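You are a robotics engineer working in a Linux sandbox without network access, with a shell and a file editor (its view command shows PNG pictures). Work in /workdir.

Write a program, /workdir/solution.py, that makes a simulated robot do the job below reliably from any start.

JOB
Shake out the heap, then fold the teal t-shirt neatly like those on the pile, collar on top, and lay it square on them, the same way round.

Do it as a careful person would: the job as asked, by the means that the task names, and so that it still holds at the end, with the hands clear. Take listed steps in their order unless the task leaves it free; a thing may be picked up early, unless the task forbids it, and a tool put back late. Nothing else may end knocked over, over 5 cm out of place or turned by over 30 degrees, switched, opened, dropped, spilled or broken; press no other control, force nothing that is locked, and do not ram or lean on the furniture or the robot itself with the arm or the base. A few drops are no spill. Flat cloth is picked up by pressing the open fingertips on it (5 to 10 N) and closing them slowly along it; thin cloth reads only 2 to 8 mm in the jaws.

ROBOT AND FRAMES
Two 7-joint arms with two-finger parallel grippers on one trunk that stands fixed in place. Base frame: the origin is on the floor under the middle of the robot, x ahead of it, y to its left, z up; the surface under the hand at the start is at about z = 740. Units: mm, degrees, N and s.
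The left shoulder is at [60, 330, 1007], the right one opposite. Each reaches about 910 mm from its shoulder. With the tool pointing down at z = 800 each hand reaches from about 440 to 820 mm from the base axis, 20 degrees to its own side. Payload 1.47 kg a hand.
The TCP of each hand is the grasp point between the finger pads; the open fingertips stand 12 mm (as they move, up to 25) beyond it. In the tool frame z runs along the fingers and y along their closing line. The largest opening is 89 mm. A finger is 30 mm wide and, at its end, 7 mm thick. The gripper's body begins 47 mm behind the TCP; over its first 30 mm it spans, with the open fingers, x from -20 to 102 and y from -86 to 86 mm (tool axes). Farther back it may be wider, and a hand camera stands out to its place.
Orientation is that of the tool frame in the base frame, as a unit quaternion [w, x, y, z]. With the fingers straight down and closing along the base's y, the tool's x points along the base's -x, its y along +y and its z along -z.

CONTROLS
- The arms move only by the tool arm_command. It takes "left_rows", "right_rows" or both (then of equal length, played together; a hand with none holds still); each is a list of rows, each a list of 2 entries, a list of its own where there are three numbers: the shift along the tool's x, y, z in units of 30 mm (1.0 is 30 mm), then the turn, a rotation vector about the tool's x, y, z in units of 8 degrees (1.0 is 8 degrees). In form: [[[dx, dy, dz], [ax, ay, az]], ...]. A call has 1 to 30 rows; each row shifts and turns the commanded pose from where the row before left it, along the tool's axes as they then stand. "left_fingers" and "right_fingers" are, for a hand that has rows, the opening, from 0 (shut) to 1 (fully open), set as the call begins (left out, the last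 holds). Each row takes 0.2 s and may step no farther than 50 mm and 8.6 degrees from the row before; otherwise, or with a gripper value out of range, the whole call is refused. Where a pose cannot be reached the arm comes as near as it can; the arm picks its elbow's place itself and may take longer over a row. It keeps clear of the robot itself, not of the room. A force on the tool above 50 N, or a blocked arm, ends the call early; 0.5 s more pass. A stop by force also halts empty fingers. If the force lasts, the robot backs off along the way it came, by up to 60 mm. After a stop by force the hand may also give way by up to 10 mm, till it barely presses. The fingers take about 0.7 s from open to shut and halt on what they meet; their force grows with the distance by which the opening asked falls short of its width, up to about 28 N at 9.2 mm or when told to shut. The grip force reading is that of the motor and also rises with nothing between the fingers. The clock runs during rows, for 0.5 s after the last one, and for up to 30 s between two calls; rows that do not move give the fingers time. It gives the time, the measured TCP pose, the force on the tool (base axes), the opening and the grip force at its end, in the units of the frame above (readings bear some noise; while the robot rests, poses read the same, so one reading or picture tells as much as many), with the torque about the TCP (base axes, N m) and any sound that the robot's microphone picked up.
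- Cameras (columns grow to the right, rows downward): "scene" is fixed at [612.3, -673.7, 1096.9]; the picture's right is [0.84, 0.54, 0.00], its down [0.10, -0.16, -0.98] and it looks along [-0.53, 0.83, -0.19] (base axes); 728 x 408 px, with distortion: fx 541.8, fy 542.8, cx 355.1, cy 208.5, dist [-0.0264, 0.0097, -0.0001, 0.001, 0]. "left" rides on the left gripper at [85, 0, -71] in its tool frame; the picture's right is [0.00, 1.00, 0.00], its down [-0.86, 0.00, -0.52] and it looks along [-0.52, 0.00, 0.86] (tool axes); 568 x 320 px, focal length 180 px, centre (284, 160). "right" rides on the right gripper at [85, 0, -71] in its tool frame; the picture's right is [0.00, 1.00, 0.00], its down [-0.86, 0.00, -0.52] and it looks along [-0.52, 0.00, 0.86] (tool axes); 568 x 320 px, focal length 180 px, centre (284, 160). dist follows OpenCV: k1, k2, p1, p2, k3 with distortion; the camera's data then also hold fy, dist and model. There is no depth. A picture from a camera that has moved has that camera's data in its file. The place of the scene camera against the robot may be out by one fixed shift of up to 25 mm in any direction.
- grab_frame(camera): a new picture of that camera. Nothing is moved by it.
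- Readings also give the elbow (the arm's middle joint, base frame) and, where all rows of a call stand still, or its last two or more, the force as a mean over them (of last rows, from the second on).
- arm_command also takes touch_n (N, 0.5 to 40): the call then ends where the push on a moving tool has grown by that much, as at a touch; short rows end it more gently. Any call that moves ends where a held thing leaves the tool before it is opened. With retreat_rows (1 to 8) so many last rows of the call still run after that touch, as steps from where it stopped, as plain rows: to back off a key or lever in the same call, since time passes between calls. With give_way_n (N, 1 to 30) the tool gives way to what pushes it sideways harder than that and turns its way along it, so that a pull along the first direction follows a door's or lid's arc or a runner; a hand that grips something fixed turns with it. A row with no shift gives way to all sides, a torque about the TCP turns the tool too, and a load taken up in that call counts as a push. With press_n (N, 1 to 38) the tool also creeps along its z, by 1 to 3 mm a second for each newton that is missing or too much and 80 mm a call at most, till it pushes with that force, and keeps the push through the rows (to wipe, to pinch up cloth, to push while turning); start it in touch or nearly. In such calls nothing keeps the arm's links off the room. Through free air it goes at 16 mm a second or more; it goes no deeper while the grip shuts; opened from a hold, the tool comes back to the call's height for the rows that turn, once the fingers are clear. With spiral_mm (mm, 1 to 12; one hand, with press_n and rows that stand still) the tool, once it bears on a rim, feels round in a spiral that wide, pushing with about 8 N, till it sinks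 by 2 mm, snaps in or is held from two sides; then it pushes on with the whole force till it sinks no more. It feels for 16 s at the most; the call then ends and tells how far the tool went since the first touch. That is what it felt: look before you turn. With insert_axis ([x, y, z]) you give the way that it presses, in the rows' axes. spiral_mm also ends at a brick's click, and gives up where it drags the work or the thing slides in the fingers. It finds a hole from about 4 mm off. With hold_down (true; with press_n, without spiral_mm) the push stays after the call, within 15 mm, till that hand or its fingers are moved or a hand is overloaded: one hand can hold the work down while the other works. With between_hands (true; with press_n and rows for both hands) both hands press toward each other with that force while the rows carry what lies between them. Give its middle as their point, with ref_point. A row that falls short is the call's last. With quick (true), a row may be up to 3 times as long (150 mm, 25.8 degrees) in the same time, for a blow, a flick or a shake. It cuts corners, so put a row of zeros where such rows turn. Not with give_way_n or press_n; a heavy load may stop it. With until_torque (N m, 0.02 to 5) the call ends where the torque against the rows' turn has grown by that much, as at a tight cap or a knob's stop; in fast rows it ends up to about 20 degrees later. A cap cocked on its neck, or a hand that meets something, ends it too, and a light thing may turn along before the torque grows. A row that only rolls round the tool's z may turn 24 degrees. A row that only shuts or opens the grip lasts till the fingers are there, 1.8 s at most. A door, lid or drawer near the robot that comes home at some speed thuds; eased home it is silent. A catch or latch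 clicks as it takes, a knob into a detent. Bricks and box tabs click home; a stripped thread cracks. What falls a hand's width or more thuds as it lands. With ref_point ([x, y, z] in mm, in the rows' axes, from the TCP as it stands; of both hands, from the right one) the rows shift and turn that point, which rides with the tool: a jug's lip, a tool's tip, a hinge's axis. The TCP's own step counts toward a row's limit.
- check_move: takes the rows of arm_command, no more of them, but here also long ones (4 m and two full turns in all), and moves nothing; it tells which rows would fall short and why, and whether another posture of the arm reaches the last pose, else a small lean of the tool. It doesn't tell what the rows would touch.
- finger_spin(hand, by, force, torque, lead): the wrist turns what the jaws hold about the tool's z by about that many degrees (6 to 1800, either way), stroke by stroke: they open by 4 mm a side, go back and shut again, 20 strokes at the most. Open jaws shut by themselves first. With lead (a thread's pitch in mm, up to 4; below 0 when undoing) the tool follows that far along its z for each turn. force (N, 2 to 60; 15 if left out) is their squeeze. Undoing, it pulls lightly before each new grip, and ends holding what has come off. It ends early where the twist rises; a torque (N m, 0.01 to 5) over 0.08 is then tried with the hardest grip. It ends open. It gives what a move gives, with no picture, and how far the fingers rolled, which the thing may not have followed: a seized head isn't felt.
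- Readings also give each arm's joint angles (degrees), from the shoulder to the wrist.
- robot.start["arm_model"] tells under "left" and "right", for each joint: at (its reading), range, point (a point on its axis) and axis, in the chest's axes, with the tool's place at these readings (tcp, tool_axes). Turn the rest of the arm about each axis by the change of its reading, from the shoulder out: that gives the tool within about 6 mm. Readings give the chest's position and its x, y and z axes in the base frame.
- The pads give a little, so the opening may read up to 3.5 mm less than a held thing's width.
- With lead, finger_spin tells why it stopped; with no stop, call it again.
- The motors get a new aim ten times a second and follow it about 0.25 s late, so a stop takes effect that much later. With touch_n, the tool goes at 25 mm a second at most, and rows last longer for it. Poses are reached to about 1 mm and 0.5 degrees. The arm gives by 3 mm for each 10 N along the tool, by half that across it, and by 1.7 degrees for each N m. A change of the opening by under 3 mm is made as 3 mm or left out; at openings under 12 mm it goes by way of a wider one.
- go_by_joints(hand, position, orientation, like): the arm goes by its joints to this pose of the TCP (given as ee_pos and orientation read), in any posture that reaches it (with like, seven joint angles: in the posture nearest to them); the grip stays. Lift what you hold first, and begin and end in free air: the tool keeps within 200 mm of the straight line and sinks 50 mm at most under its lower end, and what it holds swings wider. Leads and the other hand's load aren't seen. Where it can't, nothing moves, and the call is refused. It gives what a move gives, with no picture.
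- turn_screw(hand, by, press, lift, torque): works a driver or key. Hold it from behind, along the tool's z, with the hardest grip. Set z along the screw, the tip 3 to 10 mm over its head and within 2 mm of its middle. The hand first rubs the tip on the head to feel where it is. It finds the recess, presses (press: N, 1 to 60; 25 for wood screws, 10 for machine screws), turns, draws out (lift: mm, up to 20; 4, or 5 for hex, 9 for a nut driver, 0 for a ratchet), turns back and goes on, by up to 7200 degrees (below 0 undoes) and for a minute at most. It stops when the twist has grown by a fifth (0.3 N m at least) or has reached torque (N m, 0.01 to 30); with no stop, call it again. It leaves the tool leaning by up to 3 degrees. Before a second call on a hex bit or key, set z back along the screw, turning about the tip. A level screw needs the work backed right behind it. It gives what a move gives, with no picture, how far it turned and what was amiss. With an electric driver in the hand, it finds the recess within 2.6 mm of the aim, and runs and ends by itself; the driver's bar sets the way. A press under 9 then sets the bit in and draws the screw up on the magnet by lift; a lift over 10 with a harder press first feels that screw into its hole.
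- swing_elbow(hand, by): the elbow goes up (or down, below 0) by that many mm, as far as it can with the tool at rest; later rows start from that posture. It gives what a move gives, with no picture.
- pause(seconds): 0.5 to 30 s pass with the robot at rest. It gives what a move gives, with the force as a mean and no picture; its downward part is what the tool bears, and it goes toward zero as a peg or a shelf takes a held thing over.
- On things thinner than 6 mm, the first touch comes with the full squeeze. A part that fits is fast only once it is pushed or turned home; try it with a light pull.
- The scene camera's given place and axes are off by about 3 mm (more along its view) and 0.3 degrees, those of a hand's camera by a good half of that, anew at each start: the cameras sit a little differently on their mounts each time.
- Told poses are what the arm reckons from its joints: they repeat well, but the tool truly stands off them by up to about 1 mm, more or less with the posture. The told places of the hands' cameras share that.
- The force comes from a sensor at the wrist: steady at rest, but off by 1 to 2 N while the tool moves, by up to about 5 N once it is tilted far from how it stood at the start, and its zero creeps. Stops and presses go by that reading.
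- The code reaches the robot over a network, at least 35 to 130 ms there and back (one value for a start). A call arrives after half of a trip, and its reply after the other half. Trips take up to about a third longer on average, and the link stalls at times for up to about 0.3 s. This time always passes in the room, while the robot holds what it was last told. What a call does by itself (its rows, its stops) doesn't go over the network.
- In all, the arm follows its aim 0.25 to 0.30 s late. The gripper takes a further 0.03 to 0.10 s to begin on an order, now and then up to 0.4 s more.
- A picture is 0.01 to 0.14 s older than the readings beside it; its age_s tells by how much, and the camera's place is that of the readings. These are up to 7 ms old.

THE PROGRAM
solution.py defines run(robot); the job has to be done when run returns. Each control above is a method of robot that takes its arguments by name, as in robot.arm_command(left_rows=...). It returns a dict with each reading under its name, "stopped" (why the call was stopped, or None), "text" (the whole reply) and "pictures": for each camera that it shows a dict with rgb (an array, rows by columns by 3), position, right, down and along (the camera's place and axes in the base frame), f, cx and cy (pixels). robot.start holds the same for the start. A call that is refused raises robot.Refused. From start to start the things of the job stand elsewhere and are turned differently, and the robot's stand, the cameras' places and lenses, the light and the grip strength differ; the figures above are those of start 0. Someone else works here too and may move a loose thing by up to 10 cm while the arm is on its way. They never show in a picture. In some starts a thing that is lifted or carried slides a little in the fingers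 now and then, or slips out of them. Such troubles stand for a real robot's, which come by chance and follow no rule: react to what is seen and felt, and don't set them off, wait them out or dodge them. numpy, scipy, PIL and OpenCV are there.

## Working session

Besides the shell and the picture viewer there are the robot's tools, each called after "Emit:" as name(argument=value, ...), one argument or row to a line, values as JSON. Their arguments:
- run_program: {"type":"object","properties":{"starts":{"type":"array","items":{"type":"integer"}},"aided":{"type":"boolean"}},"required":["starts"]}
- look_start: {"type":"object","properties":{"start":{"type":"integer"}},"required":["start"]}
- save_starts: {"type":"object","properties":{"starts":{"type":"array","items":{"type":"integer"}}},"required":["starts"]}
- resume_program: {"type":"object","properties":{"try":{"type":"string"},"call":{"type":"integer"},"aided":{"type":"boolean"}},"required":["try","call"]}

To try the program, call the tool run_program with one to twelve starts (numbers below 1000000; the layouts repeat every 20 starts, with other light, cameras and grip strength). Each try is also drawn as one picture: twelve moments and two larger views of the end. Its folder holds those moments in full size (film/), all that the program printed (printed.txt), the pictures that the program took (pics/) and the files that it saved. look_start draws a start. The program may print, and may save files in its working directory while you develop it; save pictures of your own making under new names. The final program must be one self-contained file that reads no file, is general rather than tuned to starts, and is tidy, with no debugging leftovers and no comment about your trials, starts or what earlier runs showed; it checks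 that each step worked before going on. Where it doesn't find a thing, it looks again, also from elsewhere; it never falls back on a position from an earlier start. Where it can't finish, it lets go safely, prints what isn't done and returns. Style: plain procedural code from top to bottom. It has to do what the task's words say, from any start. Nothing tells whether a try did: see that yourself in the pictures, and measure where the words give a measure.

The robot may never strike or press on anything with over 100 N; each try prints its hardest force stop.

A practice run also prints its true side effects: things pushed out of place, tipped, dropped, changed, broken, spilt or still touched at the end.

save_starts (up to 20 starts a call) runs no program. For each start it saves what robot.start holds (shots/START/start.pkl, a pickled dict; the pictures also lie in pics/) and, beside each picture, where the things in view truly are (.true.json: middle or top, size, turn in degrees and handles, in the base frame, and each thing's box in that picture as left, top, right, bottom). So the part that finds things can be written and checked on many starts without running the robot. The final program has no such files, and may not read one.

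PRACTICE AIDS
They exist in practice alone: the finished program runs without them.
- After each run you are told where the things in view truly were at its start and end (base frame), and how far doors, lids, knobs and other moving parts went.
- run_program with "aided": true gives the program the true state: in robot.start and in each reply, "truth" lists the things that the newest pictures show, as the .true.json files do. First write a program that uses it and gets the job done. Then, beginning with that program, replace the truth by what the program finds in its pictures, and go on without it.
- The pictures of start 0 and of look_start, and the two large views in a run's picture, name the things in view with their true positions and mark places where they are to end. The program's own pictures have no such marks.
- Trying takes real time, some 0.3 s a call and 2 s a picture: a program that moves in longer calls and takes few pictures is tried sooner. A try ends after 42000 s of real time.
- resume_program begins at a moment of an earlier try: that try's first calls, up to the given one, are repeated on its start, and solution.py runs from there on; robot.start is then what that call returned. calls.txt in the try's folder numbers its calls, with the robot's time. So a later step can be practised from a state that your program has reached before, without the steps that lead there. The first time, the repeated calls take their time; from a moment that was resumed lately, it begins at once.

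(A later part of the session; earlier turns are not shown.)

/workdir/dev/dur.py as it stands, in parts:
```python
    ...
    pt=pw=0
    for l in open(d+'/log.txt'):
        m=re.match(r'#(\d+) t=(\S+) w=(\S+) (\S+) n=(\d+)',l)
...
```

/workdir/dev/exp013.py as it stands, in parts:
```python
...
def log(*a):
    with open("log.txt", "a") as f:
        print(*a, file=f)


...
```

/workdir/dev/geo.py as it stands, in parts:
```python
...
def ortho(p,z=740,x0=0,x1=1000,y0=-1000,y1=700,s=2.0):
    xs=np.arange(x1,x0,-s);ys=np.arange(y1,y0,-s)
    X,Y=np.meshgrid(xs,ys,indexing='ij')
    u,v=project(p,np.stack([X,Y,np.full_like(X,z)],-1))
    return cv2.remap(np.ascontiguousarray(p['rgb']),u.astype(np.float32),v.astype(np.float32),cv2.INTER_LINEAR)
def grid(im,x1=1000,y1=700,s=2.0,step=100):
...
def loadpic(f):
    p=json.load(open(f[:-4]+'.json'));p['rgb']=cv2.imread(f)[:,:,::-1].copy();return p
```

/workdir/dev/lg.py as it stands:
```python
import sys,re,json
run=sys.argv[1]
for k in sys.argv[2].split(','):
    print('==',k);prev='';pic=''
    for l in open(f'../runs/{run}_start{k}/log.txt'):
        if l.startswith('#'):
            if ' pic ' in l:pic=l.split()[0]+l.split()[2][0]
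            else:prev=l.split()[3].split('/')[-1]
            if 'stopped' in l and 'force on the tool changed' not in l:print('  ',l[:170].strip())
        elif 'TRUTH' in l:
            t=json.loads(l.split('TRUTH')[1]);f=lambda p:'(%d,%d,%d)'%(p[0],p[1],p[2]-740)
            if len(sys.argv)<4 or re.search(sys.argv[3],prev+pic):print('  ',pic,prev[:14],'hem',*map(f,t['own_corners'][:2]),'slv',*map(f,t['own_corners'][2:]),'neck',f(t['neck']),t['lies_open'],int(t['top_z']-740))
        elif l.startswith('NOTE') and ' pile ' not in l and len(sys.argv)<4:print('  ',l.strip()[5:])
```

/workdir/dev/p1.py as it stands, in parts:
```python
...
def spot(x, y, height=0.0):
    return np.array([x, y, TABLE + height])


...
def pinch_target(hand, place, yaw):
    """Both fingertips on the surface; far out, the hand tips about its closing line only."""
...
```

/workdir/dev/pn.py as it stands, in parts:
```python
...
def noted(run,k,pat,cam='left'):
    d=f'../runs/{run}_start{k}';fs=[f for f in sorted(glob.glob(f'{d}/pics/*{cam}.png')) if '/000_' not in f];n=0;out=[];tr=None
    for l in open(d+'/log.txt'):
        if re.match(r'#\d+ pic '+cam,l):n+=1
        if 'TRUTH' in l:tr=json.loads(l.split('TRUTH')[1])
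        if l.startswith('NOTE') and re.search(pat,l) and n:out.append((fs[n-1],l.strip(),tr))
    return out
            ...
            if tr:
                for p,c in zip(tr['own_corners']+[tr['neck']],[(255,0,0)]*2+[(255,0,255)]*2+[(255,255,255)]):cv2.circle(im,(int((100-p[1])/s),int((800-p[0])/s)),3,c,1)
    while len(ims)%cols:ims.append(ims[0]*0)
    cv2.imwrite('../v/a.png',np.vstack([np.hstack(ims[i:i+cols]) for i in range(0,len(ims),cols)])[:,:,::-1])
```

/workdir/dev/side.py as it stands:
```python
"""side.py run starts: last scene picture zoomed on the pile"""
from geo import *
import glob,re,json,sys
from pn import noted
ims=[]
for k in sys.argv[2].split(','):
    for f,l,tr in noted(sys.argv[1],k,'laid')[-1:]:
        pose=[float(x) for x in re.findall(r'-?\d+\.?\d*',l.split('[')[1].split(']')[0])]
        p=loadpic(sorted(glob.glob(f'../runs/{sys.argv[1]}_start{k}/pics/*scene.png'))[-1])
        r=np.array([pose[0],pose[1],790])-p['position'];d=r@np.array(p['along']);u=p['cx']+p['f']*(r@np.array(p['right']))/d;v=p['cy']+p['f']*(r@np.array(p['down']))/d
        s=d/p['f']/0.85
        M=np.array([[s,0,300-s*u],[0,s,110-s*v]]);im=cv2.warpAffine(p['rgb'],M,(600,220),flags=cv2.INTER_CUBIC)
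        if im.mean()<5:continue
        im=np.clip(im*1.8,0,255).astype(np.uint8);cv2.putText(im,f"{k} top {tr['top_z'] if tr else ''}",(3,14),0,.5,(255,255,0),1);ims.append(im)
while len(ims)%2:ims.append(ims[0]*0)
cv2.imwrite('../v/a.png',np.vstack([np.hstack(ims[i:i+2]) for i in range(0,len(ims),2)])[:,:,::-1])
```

```bash
cd /workdir/dev; python - <<'E'
from geo import *
import re,json
from pn import noted
ims=[];s=2.9
for k in ['13','4','11','3']:
    L=noted('015',k,r'NOTE \S+ end','right')
    for f,l,tr in L[1:]:
        im=np.clip(ortho(loadpic(f),744,150,850,-760,220,s)*1.3,0,255).astype(np.uint8);im=grid(im,850,220,s);cv2.putText(im,f'{k} '+l.split()[1],(30,14),0,.5,(255,255,0),1);ims.append(im)
        px=lambda p:(int((220-p[1])/s),int((850-p[0])/s))
        for p,c in zip(tr['own_corners']+[tr['neck']],[(255,0,0),(255,128,0),(255,0,255),(128,128,255),(255,255,255)]):cv2.circle(im,px(p),4,c,2)
        e=[float(x) for x in re.findall(r'-?\d+\.?\d*',l.split('[')[1].split(']')[0])];cv2.drawMarker(im,px(e),(0,255,0),0,12,2)
while len(ims)%4:ims.append(ims[0]*0)
cv2.imwrite('../v/a.png',np.vstack([np.hstack(ims[i:i+4]) for i in range(0,len(ims),4)])[:,:,::-1])
E
python lg.py 015 13 | cut -c1-170; diff p2.py p2_013.py | grep -n "far\|FOLDED\|Z_PATH\|fold_line" 
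```

```text
== 13
   #3l go_to_lookout hem (223,-75,4) (327,-49,2) slv (237,-193,12) (248,-8,1) neck (426,-99,5) 0.12 144
   10.3 end [ 255.5 -185.4  740. ] [311.8 -72.5 740. ] None 4742
   #11s hang_and_trail hem (395,-77,108) (468,-114,338) slv (445,-69,897) (420,19,194) neck (526,-76,524) 0.07 900
   #13l hang_and_trail hem (390,-185,3) (427,-521,1) slv (418,-709,398) (438,-213,17) neck (469,-571,49) 0.21 416
   33.0 corner [ 388.2 -206.3  740. ]
   47.8 span 723.68
   #25l go_to_lookout hem (321,187,46) (572,-149,10) slv (223,-537,5) (358,137,67) neck (408,-215,8) 0.4 70
   63.2 collar [ 417.7 -223.7   -5.9] [ 399.7 -251.7  -11.9] 0.34
   63.2 end [ 212.2 -515.4  740. ] [ 342.1 -174.3  740. ] [ 417.7 -223.7   -5.9] 14099
   #31s hang_and_trail hem (398,-115,121) (422,-135,354) slv (432,-59,913) (391,-29,203) neck (503,21,549) 0.06 922
   #33l hang_and_trail hem (372,-206,2) (364,-482,2) slv (442,-703,405) (310,-309,17) neck (482,-580,79) 0.21 425
   80.7 corner [ 383.4 -233.4  740. ]
   97.1 span 765.87
   #45l go_to_lookout hem (343,160,54) (532,-197,13) slv (198,-595,23) (639,-125,1) neck (441,-449,2) 0.53 64
   112.5 collar None
   112.5 end [ 617.7 -115.7  740. ] [ 376.7 -252.7  740. ] None 19749
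   #51s hang_and_trail hem (428,2,351) (447,-25,122) slv (497,-137,202) (441,-58,914) neck (418,-34,526) 0.1 933
   #53l hang_and_trail hem (405,-363,23) (422,-146,2) slv (471,-305,12) (442,-704,395) neck (344,-537,79) 0.26 414
   134.7 corner [ 407.6 -167.5  740. ]
   146.9 span 777.68
   #65l go_to_lookout hem (534,-174,12) (350,114,44) slv (685,-107,2) (213,-615,17) neck (530,-448,2) 0.61 60
   162.5 collar None
   162.5 end [ 662.6 -103.   740. ] [ 408.5 -262.1  740. ] None 23102
   #71s hang_and_trail hem (413,18,119) (458,40,348) slv (431,-57,917) (420,-119,194) neck (486,-24,538) 0.07 930
   #73l hang_and_trail hem (386,-147,2) (497,-437,10) slv (443,-700,395) (385,-311,1) neck (446,-664,54) 0.23 412
   181.4 corner [ 377.5 -173.3  740. ]
   197.5 span 754.49
   #85l go_to_lookout hem (310,174,48) (518,-129,8) slv (220,-583,18) (720,-143,7) neck (513,-467,2) 0.65 67
   212.8 collar [ 531.1 -472.6  -51.3] [ 525.1 -476.6  -51.3] 0.93
   #91s lay_flat hem (169,-111,32) (270,-505,1) slv (294,-551,441) (305,-153,446) neck (336,-346,540) 0.16 621
   #98l go_to_lookout hem (278,-110,16) (331,-473,2) slv (593,-559,1) (612,-128,1) neck (772,-343,2) 0.64 52
   244.9 flat [ 789.4 -333.4   -0.4]
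   244.9 across [231.0, 216.0]
   254.3 span 387.0
   255.8 span 425.29
104:< Z_PATH = [(20.0, 462.0, 0.0), (-175.0, 267.0, 4.0), (-80.0, 185.0, 3.0), (25.0, 65.0, 1.0), (112.0, 25.0, 0.0)]
106:> Z_PATH = [(20.0, 462.0, 0.0), (-160.0, 282.0, 6.0), (-75.0, 215.0, 4.0), (42.0, 85.0, 1.0), (110.0, 25.0, 0.0)]
122:>     far_x = fold_x + FOLDED_LENGTH + 45.0
124:>         (far_x, 375.0), (far_x, 345.0), (fold_x + 110.0, 85.0), (fold_x + 8.0, 30.0), (fold_x, 16.0)))
135:<     far, near, fold_line = -120.0, 34.0 - length, 133.0
136:<     grips = {hand: (at_pose(collar, along, fold_line), collar[2]) for hand, along in zip(HANDS, (far, near))}
143:>     far, near, fold_line = FAR_GRIP, 34.0 - length, 139.0
144:>     pinch(robot, {hand: (at_pose(collar, along, fold_line), collar[2]) for hand, along in zip(HANDS, (far, near))}, 0.6)
```

View /workdir/v/a.png

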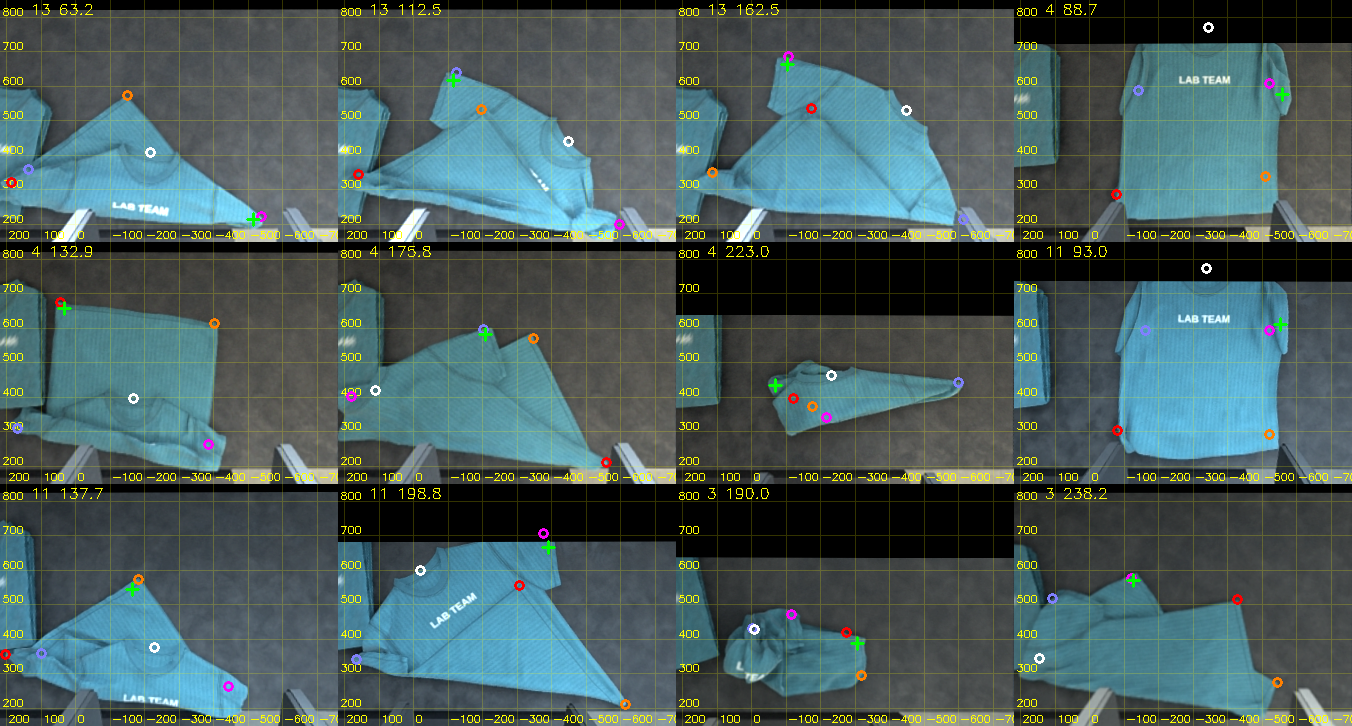

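```bash
cd /workdir/dev; grep -n "FAR_GRIP\|Z_PATH" exp013.py | head; python - <<'E'
from geo import *
import re,json,glob
ims=[]
for run,ks in (('015',['5','6','3','17']),('013',['2','12','14','16'])):
  for k in ks:
    d=f'../runs/{run}_start{k}';fs=[f for f in sorted(glob.glob(f'{d}/pics/*scene.png')) if '/000_' not in f];n=0;prev=''
    for l in open(d+'/log.txt'):
        if re.match(r'#\d+ pic scene',l):
            if 'fold_sides_onto_pile n' in prev and int(re.search(r'n=(\d+)',prev)[1])>10:
                im=cv2.imread(fs[n])[20:330,250:640];im=np.clip(im*1.6,0,255).astype(np.uint8);cv2.putText(im,f'{run} {k}',(3,14),0,.5,(0,255,255),1);ims.append(im);break
            n+=1
        elif re.match(r'#\d+ t=',l):prev=l
while len(ims)%4:ims.append(ims[0]*0)
cv2.imwrite('../v/a.png',np.vstack([np.hstack(ims[i:i+4]) for i in range(0,len(ims),4)]))
E
```

```text
540:FAR_GRIP = -120.0
544:Z_PATH = [(20.0, 462.0, 0.0), (-160.0, 282.0, 6.0), (-75.0, 215.0, 4.0), (42.0, 85.0, 1.0), (110.0, 25.0, 0.0)]
617:    far, near, fold_line = FAR_GRIP, 34.0 - length, 139.0
623:    legs = [(side_pair(pile, along, span, left, PILE_HEIGHT + height, turn), 40) for left, height, turn in Z_PATH]
795:    global FAR_GRIP, EASE, Z_PATH, TRAIL, SOFT
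798:    FAR_GRIP = [-115.0, -135.0][k // 2 % 2]
803:    Z_PATH = [(20.0, 462.0, 0.0), (x0, s0, turn)] + [(x, h, turn * f) for (x, h), f in zip(rest, (0.7, 0.2, 0.0))]
804:    log("vary", k, FAR_GRIP, EASE, Z_PATH)
```

View /workdir/v/a.png

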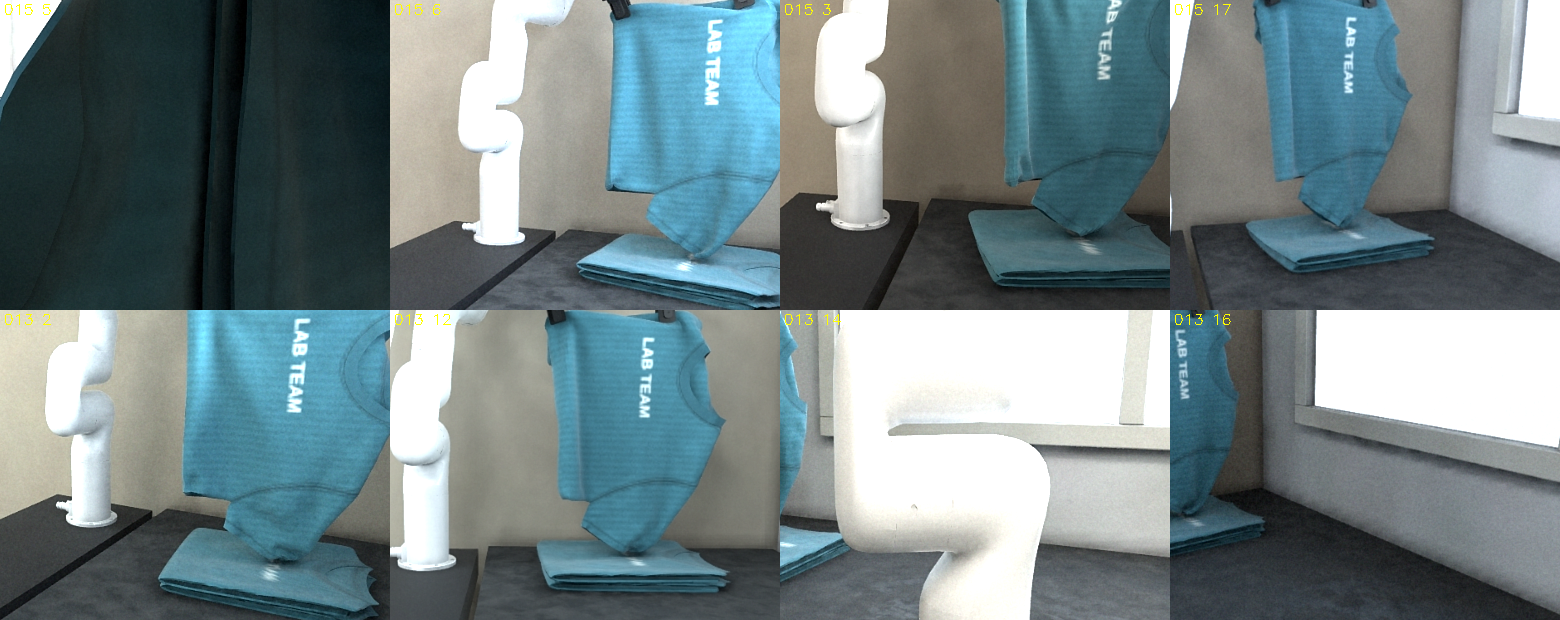

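```bash
cd /workdir/dev; python fin.py 013 0,2,8,12,14,15,16,18; for k in 0 2 8 12 14 15 16 18; do grep -h "^vary\| halved " ../runs/013_start$k/log.txt | cut -c1-150 | tr '\n' ' '; echo; done; for k in 5 6 3 17; do grep -A2 "fold_sides_onto_pile/pinch n=1" ../runs/015_start$k/log.txt | cut -c1-100| tail -2; done
```

```text
vary 0 -115.0 6.0 [(20.0, 462.0, 0.0), (-160.0, 282.0, 0.0), (-75.0, 215.0, 0.0), (42.0, 85.0, 0.0), (110.0, 25.0, 0.0)] NOTE 116.8 halved [ 658.5 -334.1    0.9] 371.33 -0.57 [370.0, 373.0, 373.0, 370.0, 373.0, 373.0, 373.0, 373.0, 364.0] 
vary 1 -115.0 6.0 [(20.0, 462.0, 0.0), (-175.0, 267.0, 5.0), (-80.0, 185.0, 3.5), (25.0, 65.0, 1.0), (114.0, 25.0, 0.0)] NOTE 113.9 halved [ 664.8 -338.1    0.8] 378.0 -0.25 [379.0, 379.0, 379.0, 376.0, 376.0, 379.0, 379.0, 379.0, 376.0] 
vary 3 -135.0 6.0 [(20.0, 462.0, 0.0), (-175.0, 267.0, 0.0), (-80.0, 185.0, 0.0), (25.0, 65.0, 0.0), (114.0, 25.0, 0.0)] NOTE 114.8 halved [ 668.1 -341.2    0.9] 380.0 -1.15 [382.0, 382.0, 382.0, 382.0, 379.0, 379.0, 379.0, 379.0, 376.0] 
vary 5 -115.0 6.0 [(20.0, 462.0, 0.0), (-160.0, 282.0, 9.0), (-80.0, 185.0, 6.3), (25.0, 65.0, 1.8), (114.0, 25.0, 0.0)] NOTE 124.3 halved [ 650.5 -348.3    4.4] 368.67 -5.47 [379.0, 382.0, 376.0, 373.0, 367.0, 364.0, 364.0, 358.0, 355.0] 
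vary 7 -135.0 14.0 [(20.0, 462.0, 0.0), (-160.0, 282.0, 5.0), (-80.0, 185.0, 3.5), (25.0, 65.0, 1.0), (114.0, 25.0, 0.0)] NOTE 107.4 halved [ 657.6 -321.5    3.5] 370.33 -2.94 [376.0, 376.0, 376.0, 373.0, 370.0, 367.0, 367.0, 364.0, 364.0] 
vary 8 -115.0 14.0 [(20.0, 462.0, 0.0), (-160.0, 282.0, 9.0), (-75.0, 215.0, 6.3), (42.0, 85.0, 1.8), (110.0, 25.0, 0.0)] NOTE 116.4 halved [ 670.5 -346.7    1.3] 370.67 -0.41 [370.0, 373.0, 373.0, 370.0, 370.0, 370.0, 370.0, 370.0, 370.0] 
vary 9 -115.0 14.0 [(20.0, 462.0, 0.0), (-175.0, 267.0, 0.0), (-80.0, 185.0, 0.0), (25.0, 65.0, 0.0), (114.0, 25.0, 0.0)] NOTE 110.3 halved [ 663.4 -339.5    2.1] 375.33 -1.88 [379.0, 379.0, 379.0, 376.0, 376.0, 373.0, 373.0, 373.0, 370.0] 
vary 11 -135.0 14.0 [(20.0, 462.0, 0.0), (-175.0, 267.0, 9.0), (-80.0, 185.0, 6.3), (25.0, 65.0, 1.8), (114.0, 25.0, 0.0)] NOTE 113.7 halved [ 656.4 -329.5    2.5] 366.67 -1.72 [373.0, 370.0, 367.0, 367.0, 367.0, 364.0, 364.0, 364.0, 364.0] 
     l [529.9, -199.1, 769.6] err [ 0. -0.  2.] F [-0.2, -0.7, 5.7] op 7.6 J [42, 64, 13, 53, -14, 6
     r [308.3, -200.2, 769.3] err [2. 0. 2.] F [0.1, -1.2, 9.9] op 7.3 J [8, -10, 23, 167, 10, 22, 2
     l [528.4, -208.4, 772.0] err [ 0. -1.  3.] F [-0.2, -1.1, 7.8] op 6.8 J [43, 65, 14, 51, -15, 6
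     r [304.9, -210.4, 769.1] err [2. 1. 2.] F [0.8, -0.6, 8.8] op 7.6 J [7, -11, 22, 168, 12, 24, 1
     l [532.7, -195.8, 770.0] err [ 0. -1.  2.] F [-0.8, 0.5, 7.1] op 7.1 J [42, 65, 13, 51, -13, 66
     r [309.3, -193.6, 769.5] err [2. 1. 2.] F [0.8, 0.4, 9.7] op 8.0 J [7, -9, 25, 167, 11, 22, 20]
     l [534.0, -208.4, 770.2] err [-0. -1.  3.] F [-0.8, -0.7, 5.7] op 7.2 J [44, 64, 10, 51, -12, 6
     r [314.2, -206.6, 768.5] err [2. 1. 2.] F [-0.1, 0.5, 9.6] op 5.7 J [6, -9, 22, 167, 10, 22, 19
```

View /workdir/v/a.png

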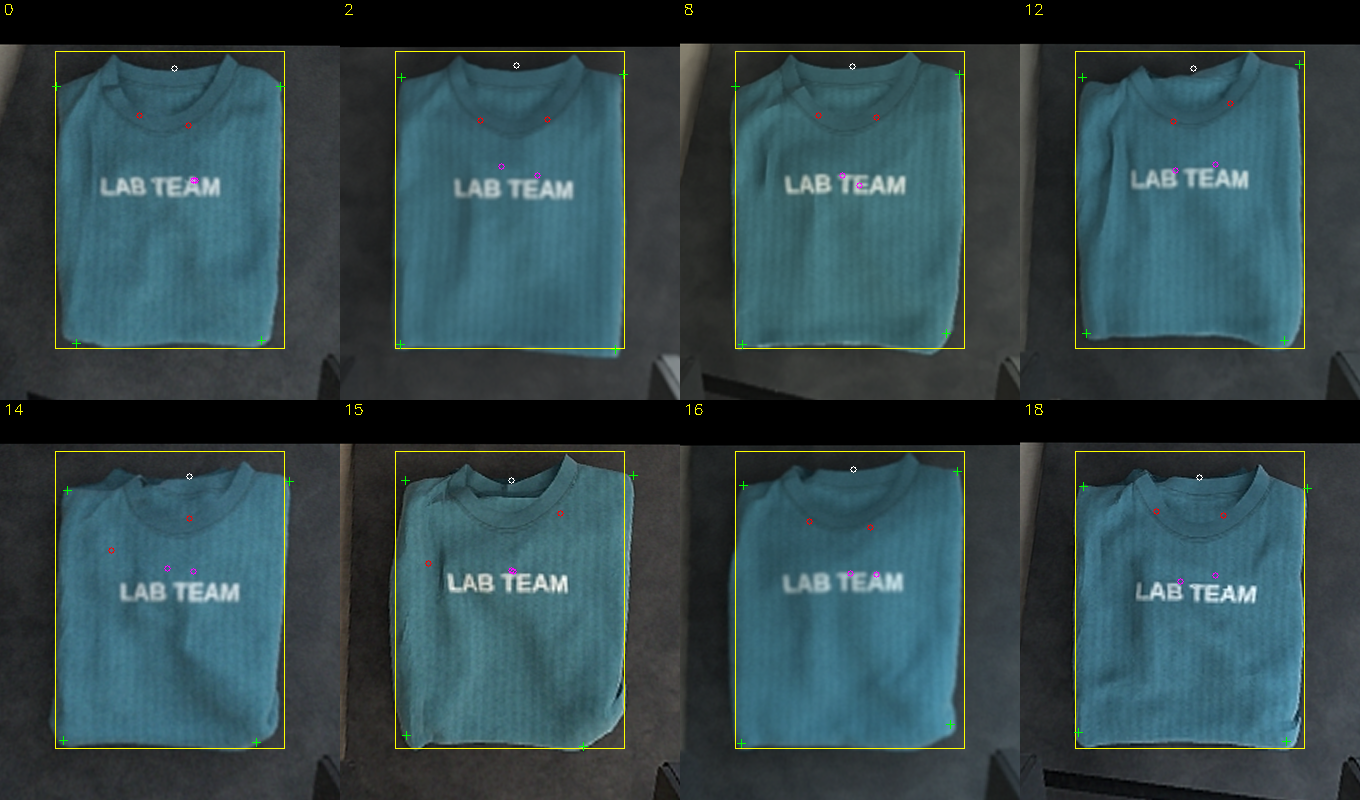

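```bash
cd /workdir/dev; python - <<'E'
import re,glob,json
for d in sorted(glob.glob('../runs/01[35]_start*')):
    tr=None;o=[]
    for l in open(d+'/log.txt'):
        if 'TRUTH' in l:tr=json.loads(l.split('TRUTH')[1])
        m=re.match(r'NOTE \S+ (flat|halved|span|laid|collar \[)',l)
        if m and m[1]!='span':o.append(f"{m[1][:4]} {tr['lies_open']} h{tr['top_z']-740:.0f}")
    print(d[8:],' | '.join(o[:6]))
exec(open('p1.py').read())
print(pinch_target('left',spot(530,-200),0.0),pinch_target('right',spot(310,-200),0.0))
E
python pn.py 015 1,3,4,5,6,7,9,17 'NOTE \S+ flat' left 2.6 4
```

```text
013_start0 coll 0.59 h45 | flat 0.71 h58 | coll 0.5 h40 | halv 0.5 h40 | laid 0.28 h88
013_start12 coll 0.58 h55 | flat 0.71 h56 | coll 0.51 h31 | halv 0.51 h31 | laid 0.27 h83
013_start13 coll 0.39 h76
013_start14 coll 0.52 h40 | flat 0.67 h52 | coll 0.5 h36 | halv 0.5 h36 | laid 0.27 h93
013_start15 coll 0.65 h39 | flat 0.63 h59 | coll 0.48 h35 | halv 0.48 h35 | laid 0.29 h94
013_start16 coll 0.6 h30 | flat 0.71 h49 | coll 0.5 h47 | halv 0.5 h47 | laid 0.28 h96
013_start17 coll 0.59 h40 | flat 0.69 h41 | coll 0.48 h44
013_start18 coll 0.6 h71 | flat 0.66 h45 | coll 0.5 h45 | halv 0.5 h45 | laid 0.27 h88
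013_start2 coll 0.7 h53 | flat 0.67 h39 | coll 0.53 h29 | halv 0.53 h29 | laid 0.3 h81
013_start3 coll 0.51 h49 | flat 0.7 h46 | coll 0.53 h30 | halv 0.53 h30 | laid 0.27 h96
013_start8 coll 0.53 h56 | flat 0.64 h41 | coll 0.53 h37 | halv 0.53 h37 | laid 0.29 h85
013_start9 coll 0.58 h61 | flat 0.63 h43 | coll 0.47 h44 | halv 0.47 h44 | laid 0.27 h101
015_start1 coll 0.53 h82 | flat 0.67 h45 | coll 0.53 h32 | halv 0.53 h32
015_start10 coll 0.69 h35
015_start11 coll 0.59 h29 | flat 0.69 h40 | coll 0.64 h47 | coll 0.59 h44
015_start13 coll 0.4 h70 | coll 0.65 h67 | flat 0.64 h52
015_start17 coll 0.56 h43 | flat 0.65 h41 | coll 0.53 h41 | halv 0.53 h41 | laid 0.29 h77
015_start19 coll 0.55 h62 | flat 0.66 h61 | coll 0.51 h38 | coll 0.56 h63
015_start3 coll 0.59 h42 | flat 0.69 h64 | coll 0.51 h42 | halv 0.51 h42 | laid 0.3 h80
015_start4 coll 0.54 h32 | flat 0.69 h47
015_start5 coll 0.56 h32 | flat 0.65 h38 | coll 0.51 h38 | halv 0.51 h38 | laid 0.29 h75
015_start6 coll 0.61 h58 | flat 0.69 h47 | coll 0.51 h46 | halv 0.51 h46 | laid 0.29 h80
015_start7 coll 0.59 h33 | flat 0.66 h50 | coll 0.52 h38 | coll 0.58 h46
015_start9 coll 0.58 h61 | flat 0.67 h49 | coll 0.52 h28 | halv 0.52 h28 | coll 0.55 h60
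(array([ 530.        , -200.        ,  740.31957386]), np.float64(-13.433630362450515), array([ 1.18737381, -0.28360894,  0.        ])) (array([ 310., -200.,  740.]), 0.0, array([0., 0., 0.]))
```

View /workdir/v/a.png

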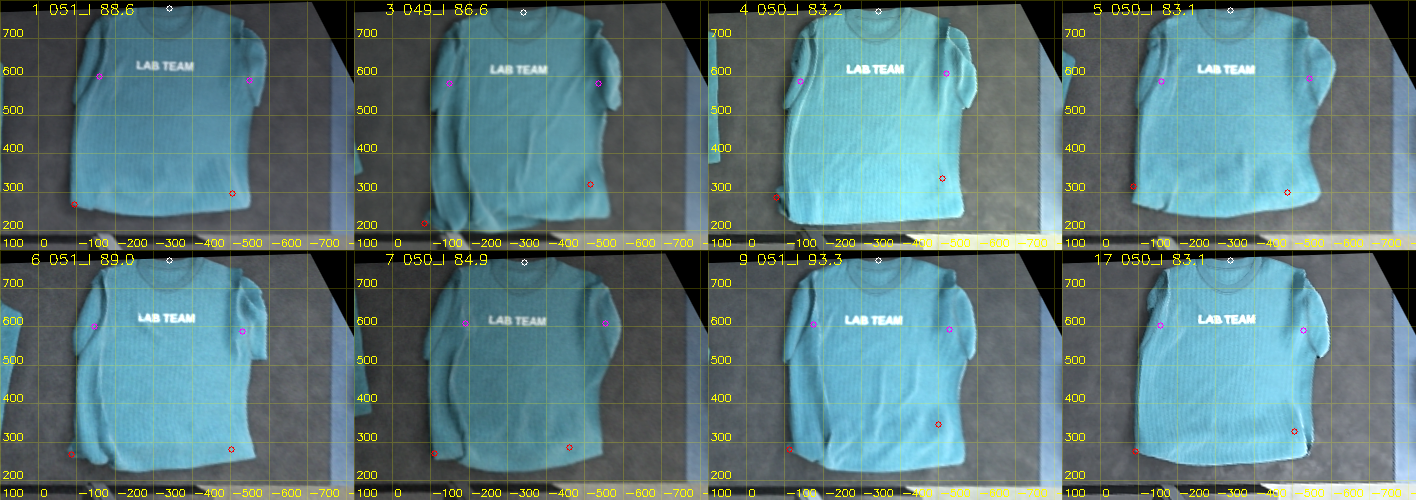

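```bash
cd /workdir/dev; cat > shp.py <<'E'
"""shp.py run starts : states before the shoulder pinch, with the pinch places"""
from geo import *
import re,json,sys,glob
from pn import noted
ims=[];s=2.0
for k in sys.argv[2].split(','):
    d=f'../runs/{sys.argv[1]}_start{k}';fs=[f for f in sorted(glob.glob(f'{d}/pics/*right.png')) if '/000_' not in f];n=0;L=open(d+'/log.txt').read().split('\n');tr=None;last=None
    for i,l in enumerate(L):
        if re.match(r'#\d+ pic right',l):n+=1
        if 'TRUTH' in l:tr=json.loads(l.split('TRUTH')[1])
        if 'lay_flat/pinch' in l and n!=last:
            last=n
            im=np.clip(ortho(loadpic(fs[n-1]),744,150,760,-700,-20,s)*1.3,0,255).astype(np.uint8);im=grid(im,760,-20,s);cv2.putText(im,f'{k} '+l.split()[1],(30,14),0,.5,(255,255,0),1);ims.append(im)
            px=lambda p:(int((-20-p[1])/s),int((760-p[0])/s))
            if tr:
                for p,c in zip(tr['own_corners']+[tr['neck']],[(255,0,0),(255,128,0),(255,0,255),(128,128,255),(255,255,255)]):cv2.circle(im,px(p),4,c,2)
            for j in (1,2):
                if L[i+j].startswith('  '):cv2.drawMarker(im,px(eval(L[i+j].split('[')[1].split(']')[0])),(0,255,0),0,12,2)
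while len(ims)%4:ims.append(ims[0]*0)
cv2.imwrite('../v/a.png',np.vstack([np.hstack(ims[i:i+4]) for i in range(0,len(ims),4)])[:,:,::-1])
E
python shp.py 015 7,9,19,1,3; grep -B3 -A8 "force on the tool passed" ../runs/015_start11/log.txt | cut -c1-170 | head -14
```

```text
#87 pic right
NOTE 185.7 pile [544.5 251.4   5.2] 0.75
NOTE 185.7 collar [620.3  -9.8  36.2] [612.3  -3.8  36.2] 0.83
#88 t=188.0 w=7765 lay_flat/pinch n=6 stopped in row 6 (left hand): the force on the tool passed its limit at 50 N (the readings are from after the stop); the commanded p
     l [420.8, 85.5, 804.0] err [-2. -1. 17.] F [-1.0, 0.3, 4.9] op 40.3 J [18, 10, 16, 135, -4, 36, 73] ey 285
     r [654.6, -198.9, 799.3] err [-3.  1. 13.] F [-0.8, -0.7, -2.0] op 39.6 J [7, 39, 6, 91, -5, 52, -21] ey -296
NOTE 188.0 setback stopped in row 6 (left hand): the force on the tool passed its limit at 50 N (the readings are from after the stop); the commanded pose is now the meas
#89 t=189.8 w=7892 put_down/release n=1 
     l [420.7, 86.5, 805.4] err [-0.  1.  1.] F [-3.0, 2.3, 8.2] op 27.4 J [18, 10, 16, 134, -4, 37, 73] ey 285
     r [655.6, -197.5, 802.2] err [1. 1. 3.] F [-0.5, -0.2, 0.1] op 26.6 J [7, 38, 6, 91, -5, 52, -21] ey -295
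#90 t=191.7 w=7944 find_shirt/survey n=3 
     l [420.8, 87.1, 932.8] err [ 0.  1. -3.] F [-0.6, 1.0, -0.2] op 26.3 J [17, -4, 16, 127, 2, 58, 69] ey 307
     r [656.5, -197.7, 930.9] err [ 1. -0. -1.] F [-0.5, -0.1, -0.1] op 26.6 J [7, 30, 7, 82, -4, 69, -22] ey -300
#91 t=193.7 w=7950 find_shirt/survey n=1 
```

View /workdir/v/a.png

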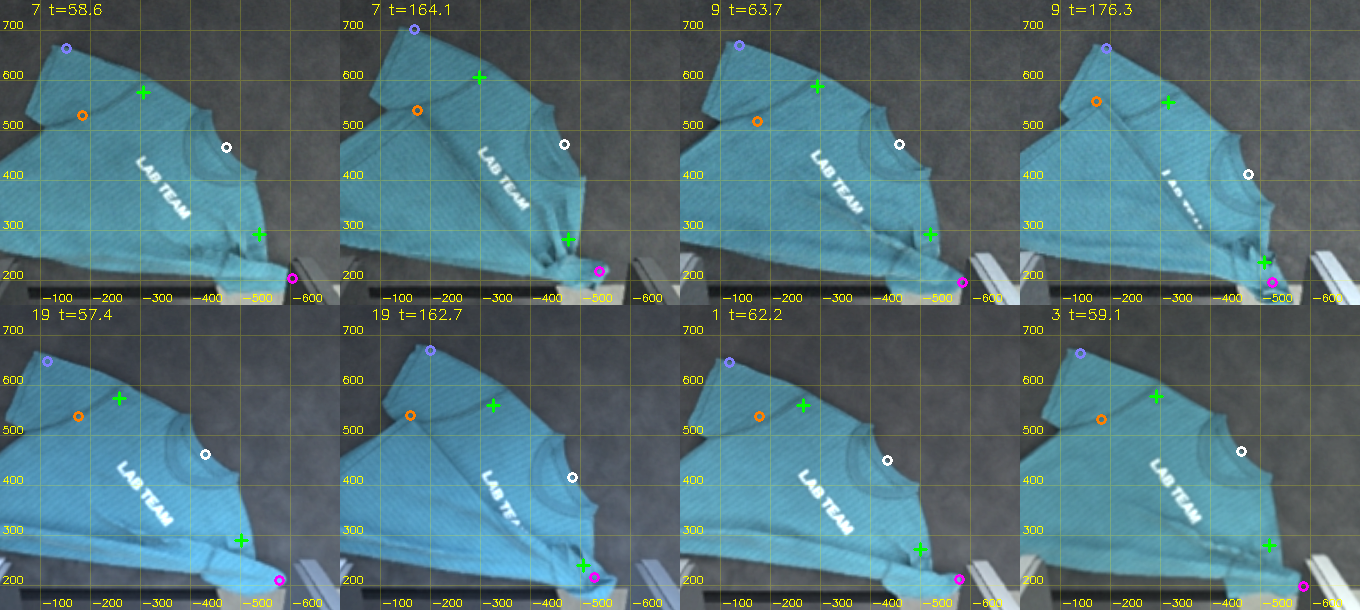

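```bash
cd /workdir/dev; cat > trl.py <<'E'
"""trl.py run starts : the trailed shirt"""
from geo import *
import re,json,sys
from pn import noted
ims=[];s=1.8
for k in sys.argv[2].split(','):
    for f,l,tr in noted(sys.argv[1],k,r'NOTE \S+ corner','left'):
        im=np.clip(ortho(loadpic(f),744,250,600,-680,-70,s)*1.5,0,255).astype(np.uint8);cv2.putText(im,f'{k} '+l.split()[1],(3,14),0,.5,(255,255,0),1);ims.append(im)
        px=lambda p:(int((-70-p[1])/s),int((600-p[0])/s))
        if tr:
            for p,c in zip(tr['own_corners']+[tr['neck']],[(255,0,0),(255,128,0),(255,0,255),(128,128,255),(255,255,255)]):cv2.circle(im,px(p),4,c,2)
        e=[float(x) for x in re.findall(r'-?\d+\.?\d*',l.split('[')[1].split(']')[0])];cv2.drawMarker(im,px(e),(0,255,0),0,12,1)
while len(ims)%4:ims.append(ims[0]*0)
cv2.imwrite('../v/a.png',np.vstack([np.hstack(ims[i:i+4]) for i in range(0,len(ims),4)])[:,:,::-1])
E
python trl.py 015 7,9,19,3,13,1,5,6,17
```

```text
(no output)
```

View /workdir/v/a.png

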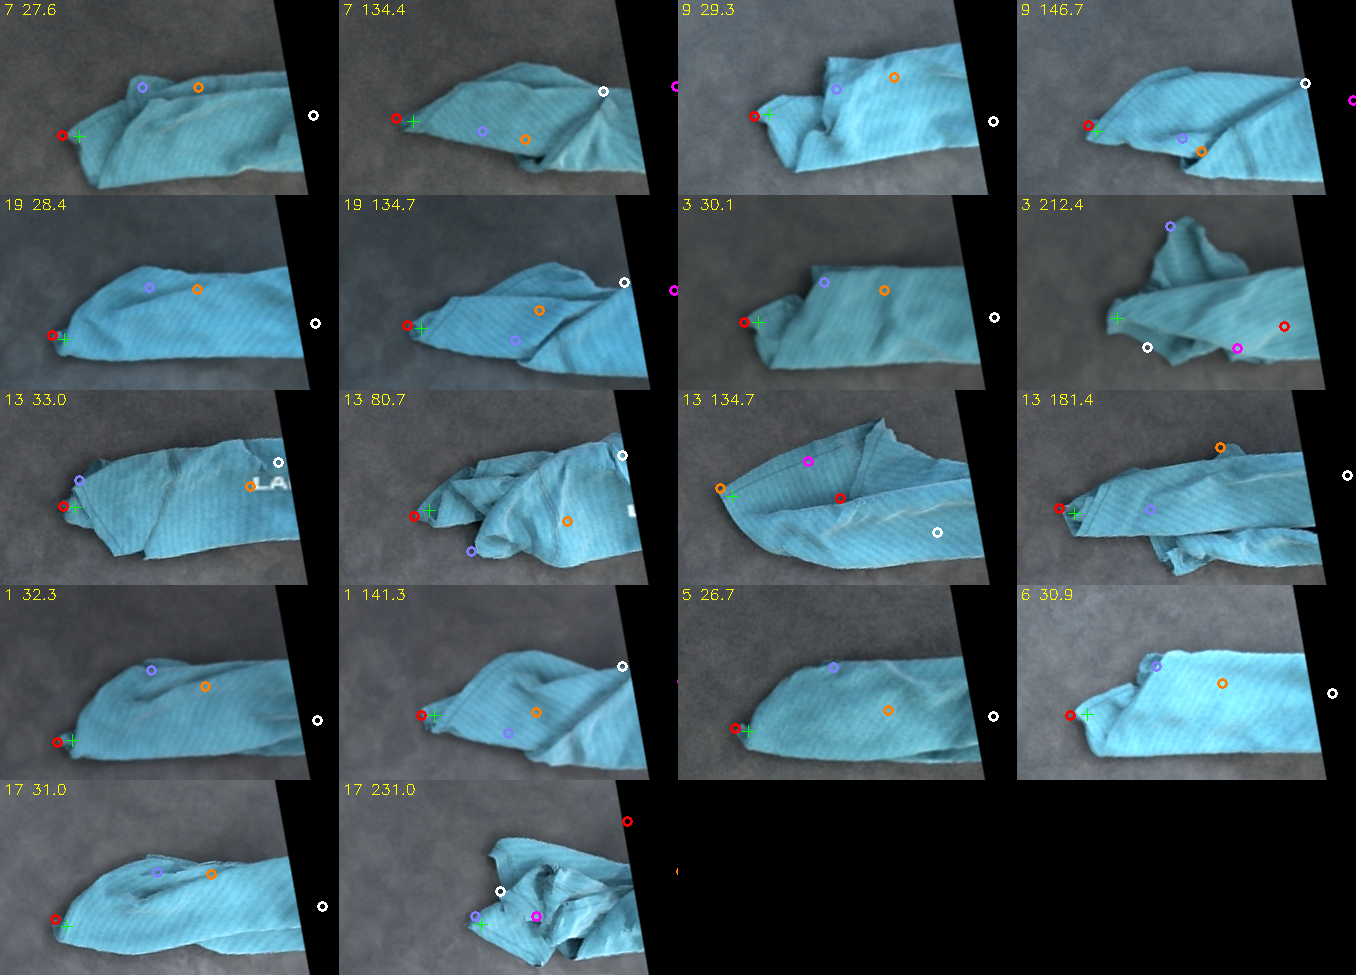

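```bash
cd /workdir/dev; python side.py 015 3,5,6,17; cp ../v/a.png ../v/b.png; python side.py 013 2,12; python -c "
import cv2,numpy as np
cv2.imwrite('../v/a.png',np.vstack([cv2.imread('../v/b.png'),cv2.imread('../v/a.png')]))"; for k in 5 17; do grep -A2 "pat_flat n=4" ../runs/015_start$k/log.txt | cut -c1-175; done
```

```text
#65 t=137.2 w=5819 fold_sides_onto_pile/pat_flat n=4 
     l [612.1, 345.2, 815.3] err [ 0. -0.  1.] F [0.3, 0.0, 0.9] op 0.0 J [0, 26, -1, 108, 1, 46, -17] ey 333
     r [406.8, 385.0, 810.9] err [0. 1. 3.] F [-0.4, -0.2, 3.1] op 0.0 J [50, 59, 16, 74, -47, 8, 113] ey -108
--
#70 t=142.5 w=6157 fold_sides_onto_pile/pat_flat n=4 
     l [550.8, 118.1, 814.7] err [0. 1. 0.] F [0.4, -0.2, 1.0] op 0.0 J [17, 24, 6, 113, -4, 44, 11] ey 275
     r [347.4, 162.5, 813.0] err [-0.  0.  1.] F [-0.8, 0.1, 2.3] op 0.0 J [31, 25, 26, 124, -41, 12, 106] ey -225
#65 t=136.2 w=5624 fold_sides_onto_pile/pat_flat n=4 
     l [520.3, 389.2, 810.9] err [ 2. -3.  3.] F [0.2, -3.5, 6.3] op 49.2 J [11, 14, -13, 130, -22, 38, 27] ey 319
     r [312.1, 347.3, 805.3] err [1. 0. 3.] F [0.8, -2.1, 5.1] op 49.5 J [65, 46, -2, 96, -50, -6, 106] ey -107
--
#70 t=142.1 w=5831 fold_sides_onto_pile/pat_flat n=4 
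     l [561.9, 167.3, 810.4] err [ 1. -0.  2.] F [-1.8, 0.3, 6.0] op 48.0 J [22, 23, -4, 114, 2, 43, 27] ey 273
     r [355.2, 123.4, 807.8] err [-0. -0.  0.] F [0.1, 0.2, 1.2] op 48.0 J [21, 23, 33, 127, -37, 18, 74] ey -246
```

View /workdir/v/a.png

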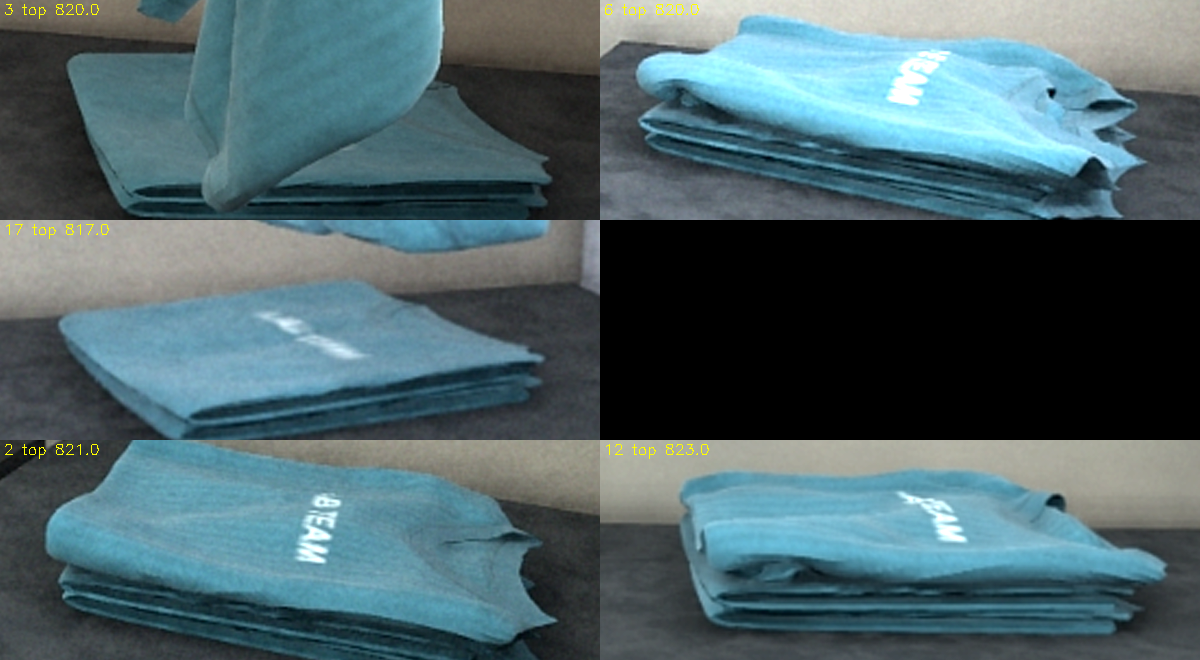

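```bash
cd /workdir/dev; python - <<'E'
import re,glob
import numpy as np
rows=[]
for d in glob.glob('../runs/01[35]_start*'):
    calls=[]
    for l in open(d+'/log.txt'):
        m=re.match(r'#(\d+) t=(\S+) w=(\S+) (\S+) n=(\d+)',l)
        if m:calls.append([float(m[2]),m[4],int(m[5]),[]])
        m=re.search(r'F \[(.*?)\] op (\S+)',l)
        if m:calls[-1][3].append((eval(m[1])[2],float(m[2])))
    for a,b in zip(calls,calls[1:]):
        if b[2]==1 and 'pinch' in b[1]:rows.append((round(b[0]-a[0],1),max(f for f,o in a[3]),max(f for f,o in b[3]),max(o for f,o in b[3]),min(o for f,o in b[3])))
r=np.array(rows)
for lo,hi in((0,1.45),(1.45,1.9),(1.9,3),(3,9)):
    s=r[(r[:,0]>lo)&(r[:,0]<=hi)]
    print(lo,hi,len(s))
    for j,n in((1,'F before'),(2,'F after'),(3,'op max'),(4,'op min')):print('   ',n,np.percentile(s[:,j],[0,10,25,50,75,90,100]).round(1))
E
for k in 0 2 8 12 14 15 16 18; do grep -h " laid " ../runs/013_start$k/log.txt; done
```

```text
0 1.45 17
    F before [1.7 2.2 3.1 3.6 5.  5.7 9.4]
    F after [ 2.   3.2  3.9  4.7  5.8  6.7 11. ]
    op max [3.2 3.2 3.6 4.1 4.8 5.  6.4]
    op min [2.9 3.2 3.2 3.6 4.8 5.  6.4]
1.45 1.9 10
    F before [2.  2.2 2.2 2.3 2.7 3.3 6. ]
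    F after [3.  3.4 3.4 3.8 4.4 5.7 7.1]
    op max [4.  4.6 5.1 5.5 6.4 7.2 7.6]
    op min [4.  4.6 5.1 5.5 6.4 7.2 7.6]
1.9 3 55
    F before [1.2 1.9 2.5 3.5 5.4 6.5 7.2]
    F after [ 2.3  3.2  4.1  5.5  7.   9.6 12.5]
    op max [3.2 3.6 4.  4.4 4.8 7.6 9.2]
    op min [2.8 3.3 4.  4.3 4.8 6.1 9.2]
3 9 61
    F before [1.7 2.5 3.5 4.7 5.7 6.3 9.3]
    F after [ 2.2  4.   4.7  5.8  6.6  8.8 11.3]
    op max [3.2 3.6 4.  4.4 6.  7.2 8.1]
    op min [2.9 3.2 3.6 4.  5.9 6.8 7.6]
NOTE 143.4 laid [509.2 242.1  18. ]
NOTE 138.9 laid [524.7 202.7   7.5]
NOTE 142.8 laid [476.  265.7  13.5]
NOTE 155.1 laid [479.6 279.2   3. ]
NOTE 132.7 laid [528.1 245.2  -3. ]
NOTE 141.1 laid [520.4 276.8   1.5]
NOTE 139.6 laid [521.8 276.7   1.5]
NOTE 139.8 laid [452.2 274.2   7.5]
```

```bash
cd /workdir/dev; python - <<'E'
import json
for k in range(20):
    t=json.load(open(f'../shots/{k}/pics/000_scene.true.json'))
    t=t if isinstance(t,list) else t.get('things',t)
    for x in t:
        if 'pile' in x['name'] or 'stack' in x['name']:print(k,{a:b for a,b in x.items() if a not in('name','box','size')})
E
cat dry.py
```

```text
real_vary = vary


def vary(k):
    """Arm-only rehearsal: nominal sightings, no cloth is touched."""
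    global holding, leg_poses, find_collar, pose_by_print, extent, end_of, shirt_patch, tauten, take_end, SOFT, BOTH_HALVES
    real_vary(k); DEV.update(scene=False, early=999, late=200, force=("done",))
    SOFT = ("the print does not show on the pile", "the first fold is crooked", "the shirt does not lie square on the pile", "some of the shirt juts out", "the left sleeve is caught between the layers")
    BOTH_HALVES = -5
    g = np.random.default_rng(k); old_poses, old_tauten = leg_poses, tauten
    holding = lambda hands: all(state[h + "_opening"] < 22 for h in hands)
    def lifted(hand, target):
        tip, yaw, lean = target
        if np.hypot(tip[0] - 325, tip[1] + 90) < 260 and tip[2] < 915 and not (state.get("on pile") and tip[1] > 60):
            return aim(hand, np.array([tip[0], tip[1], 915.0]), yaw)
        return tip + UP * (4 if tip[2] < 750 else 0), yaw, lean
    def leg_poses(hand, start, end):
        return old_poses(hand, lifted(hand, start) if start[0][2] < 900 and not state.get("on pile") and 0 else start, lifted(hand, end))
    calls = []
    def find_collar(v, w):
        calls.append(1)
        return np.array([g.uniform(465, 550), g.uniform(-470, -410), g.uniform(-53, -44)]) if len(calls) % 2 else np.array([652.0, -335.0, g.uniform(-2, 4)])
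    pose_by_print = lambda w, e: np.array([795.0, -335.0, g.uniform(-3, 3)])
    extent = lambda v, p, d: 112.0 if d[0] < -0.9 else 80.0 if d[0] > 0.5 else 225.0
    end_of = lambda *a: spot(g.uniform(325, 450), g.uniform(-260, -190))
    shirt_patch = lambda v: None
    def tauten(robot, most):
        return old_tauten(robot, min(most, 770.0) if most > 600 else most - 25)
    def take_end(robot, *a):
        if DEV.get("forced"):
            raise Enough()
        pinch(robot, {"right": (spot(260, -190), -115.0) if k % 2 else (spot(393, 10), 57.0)})
```

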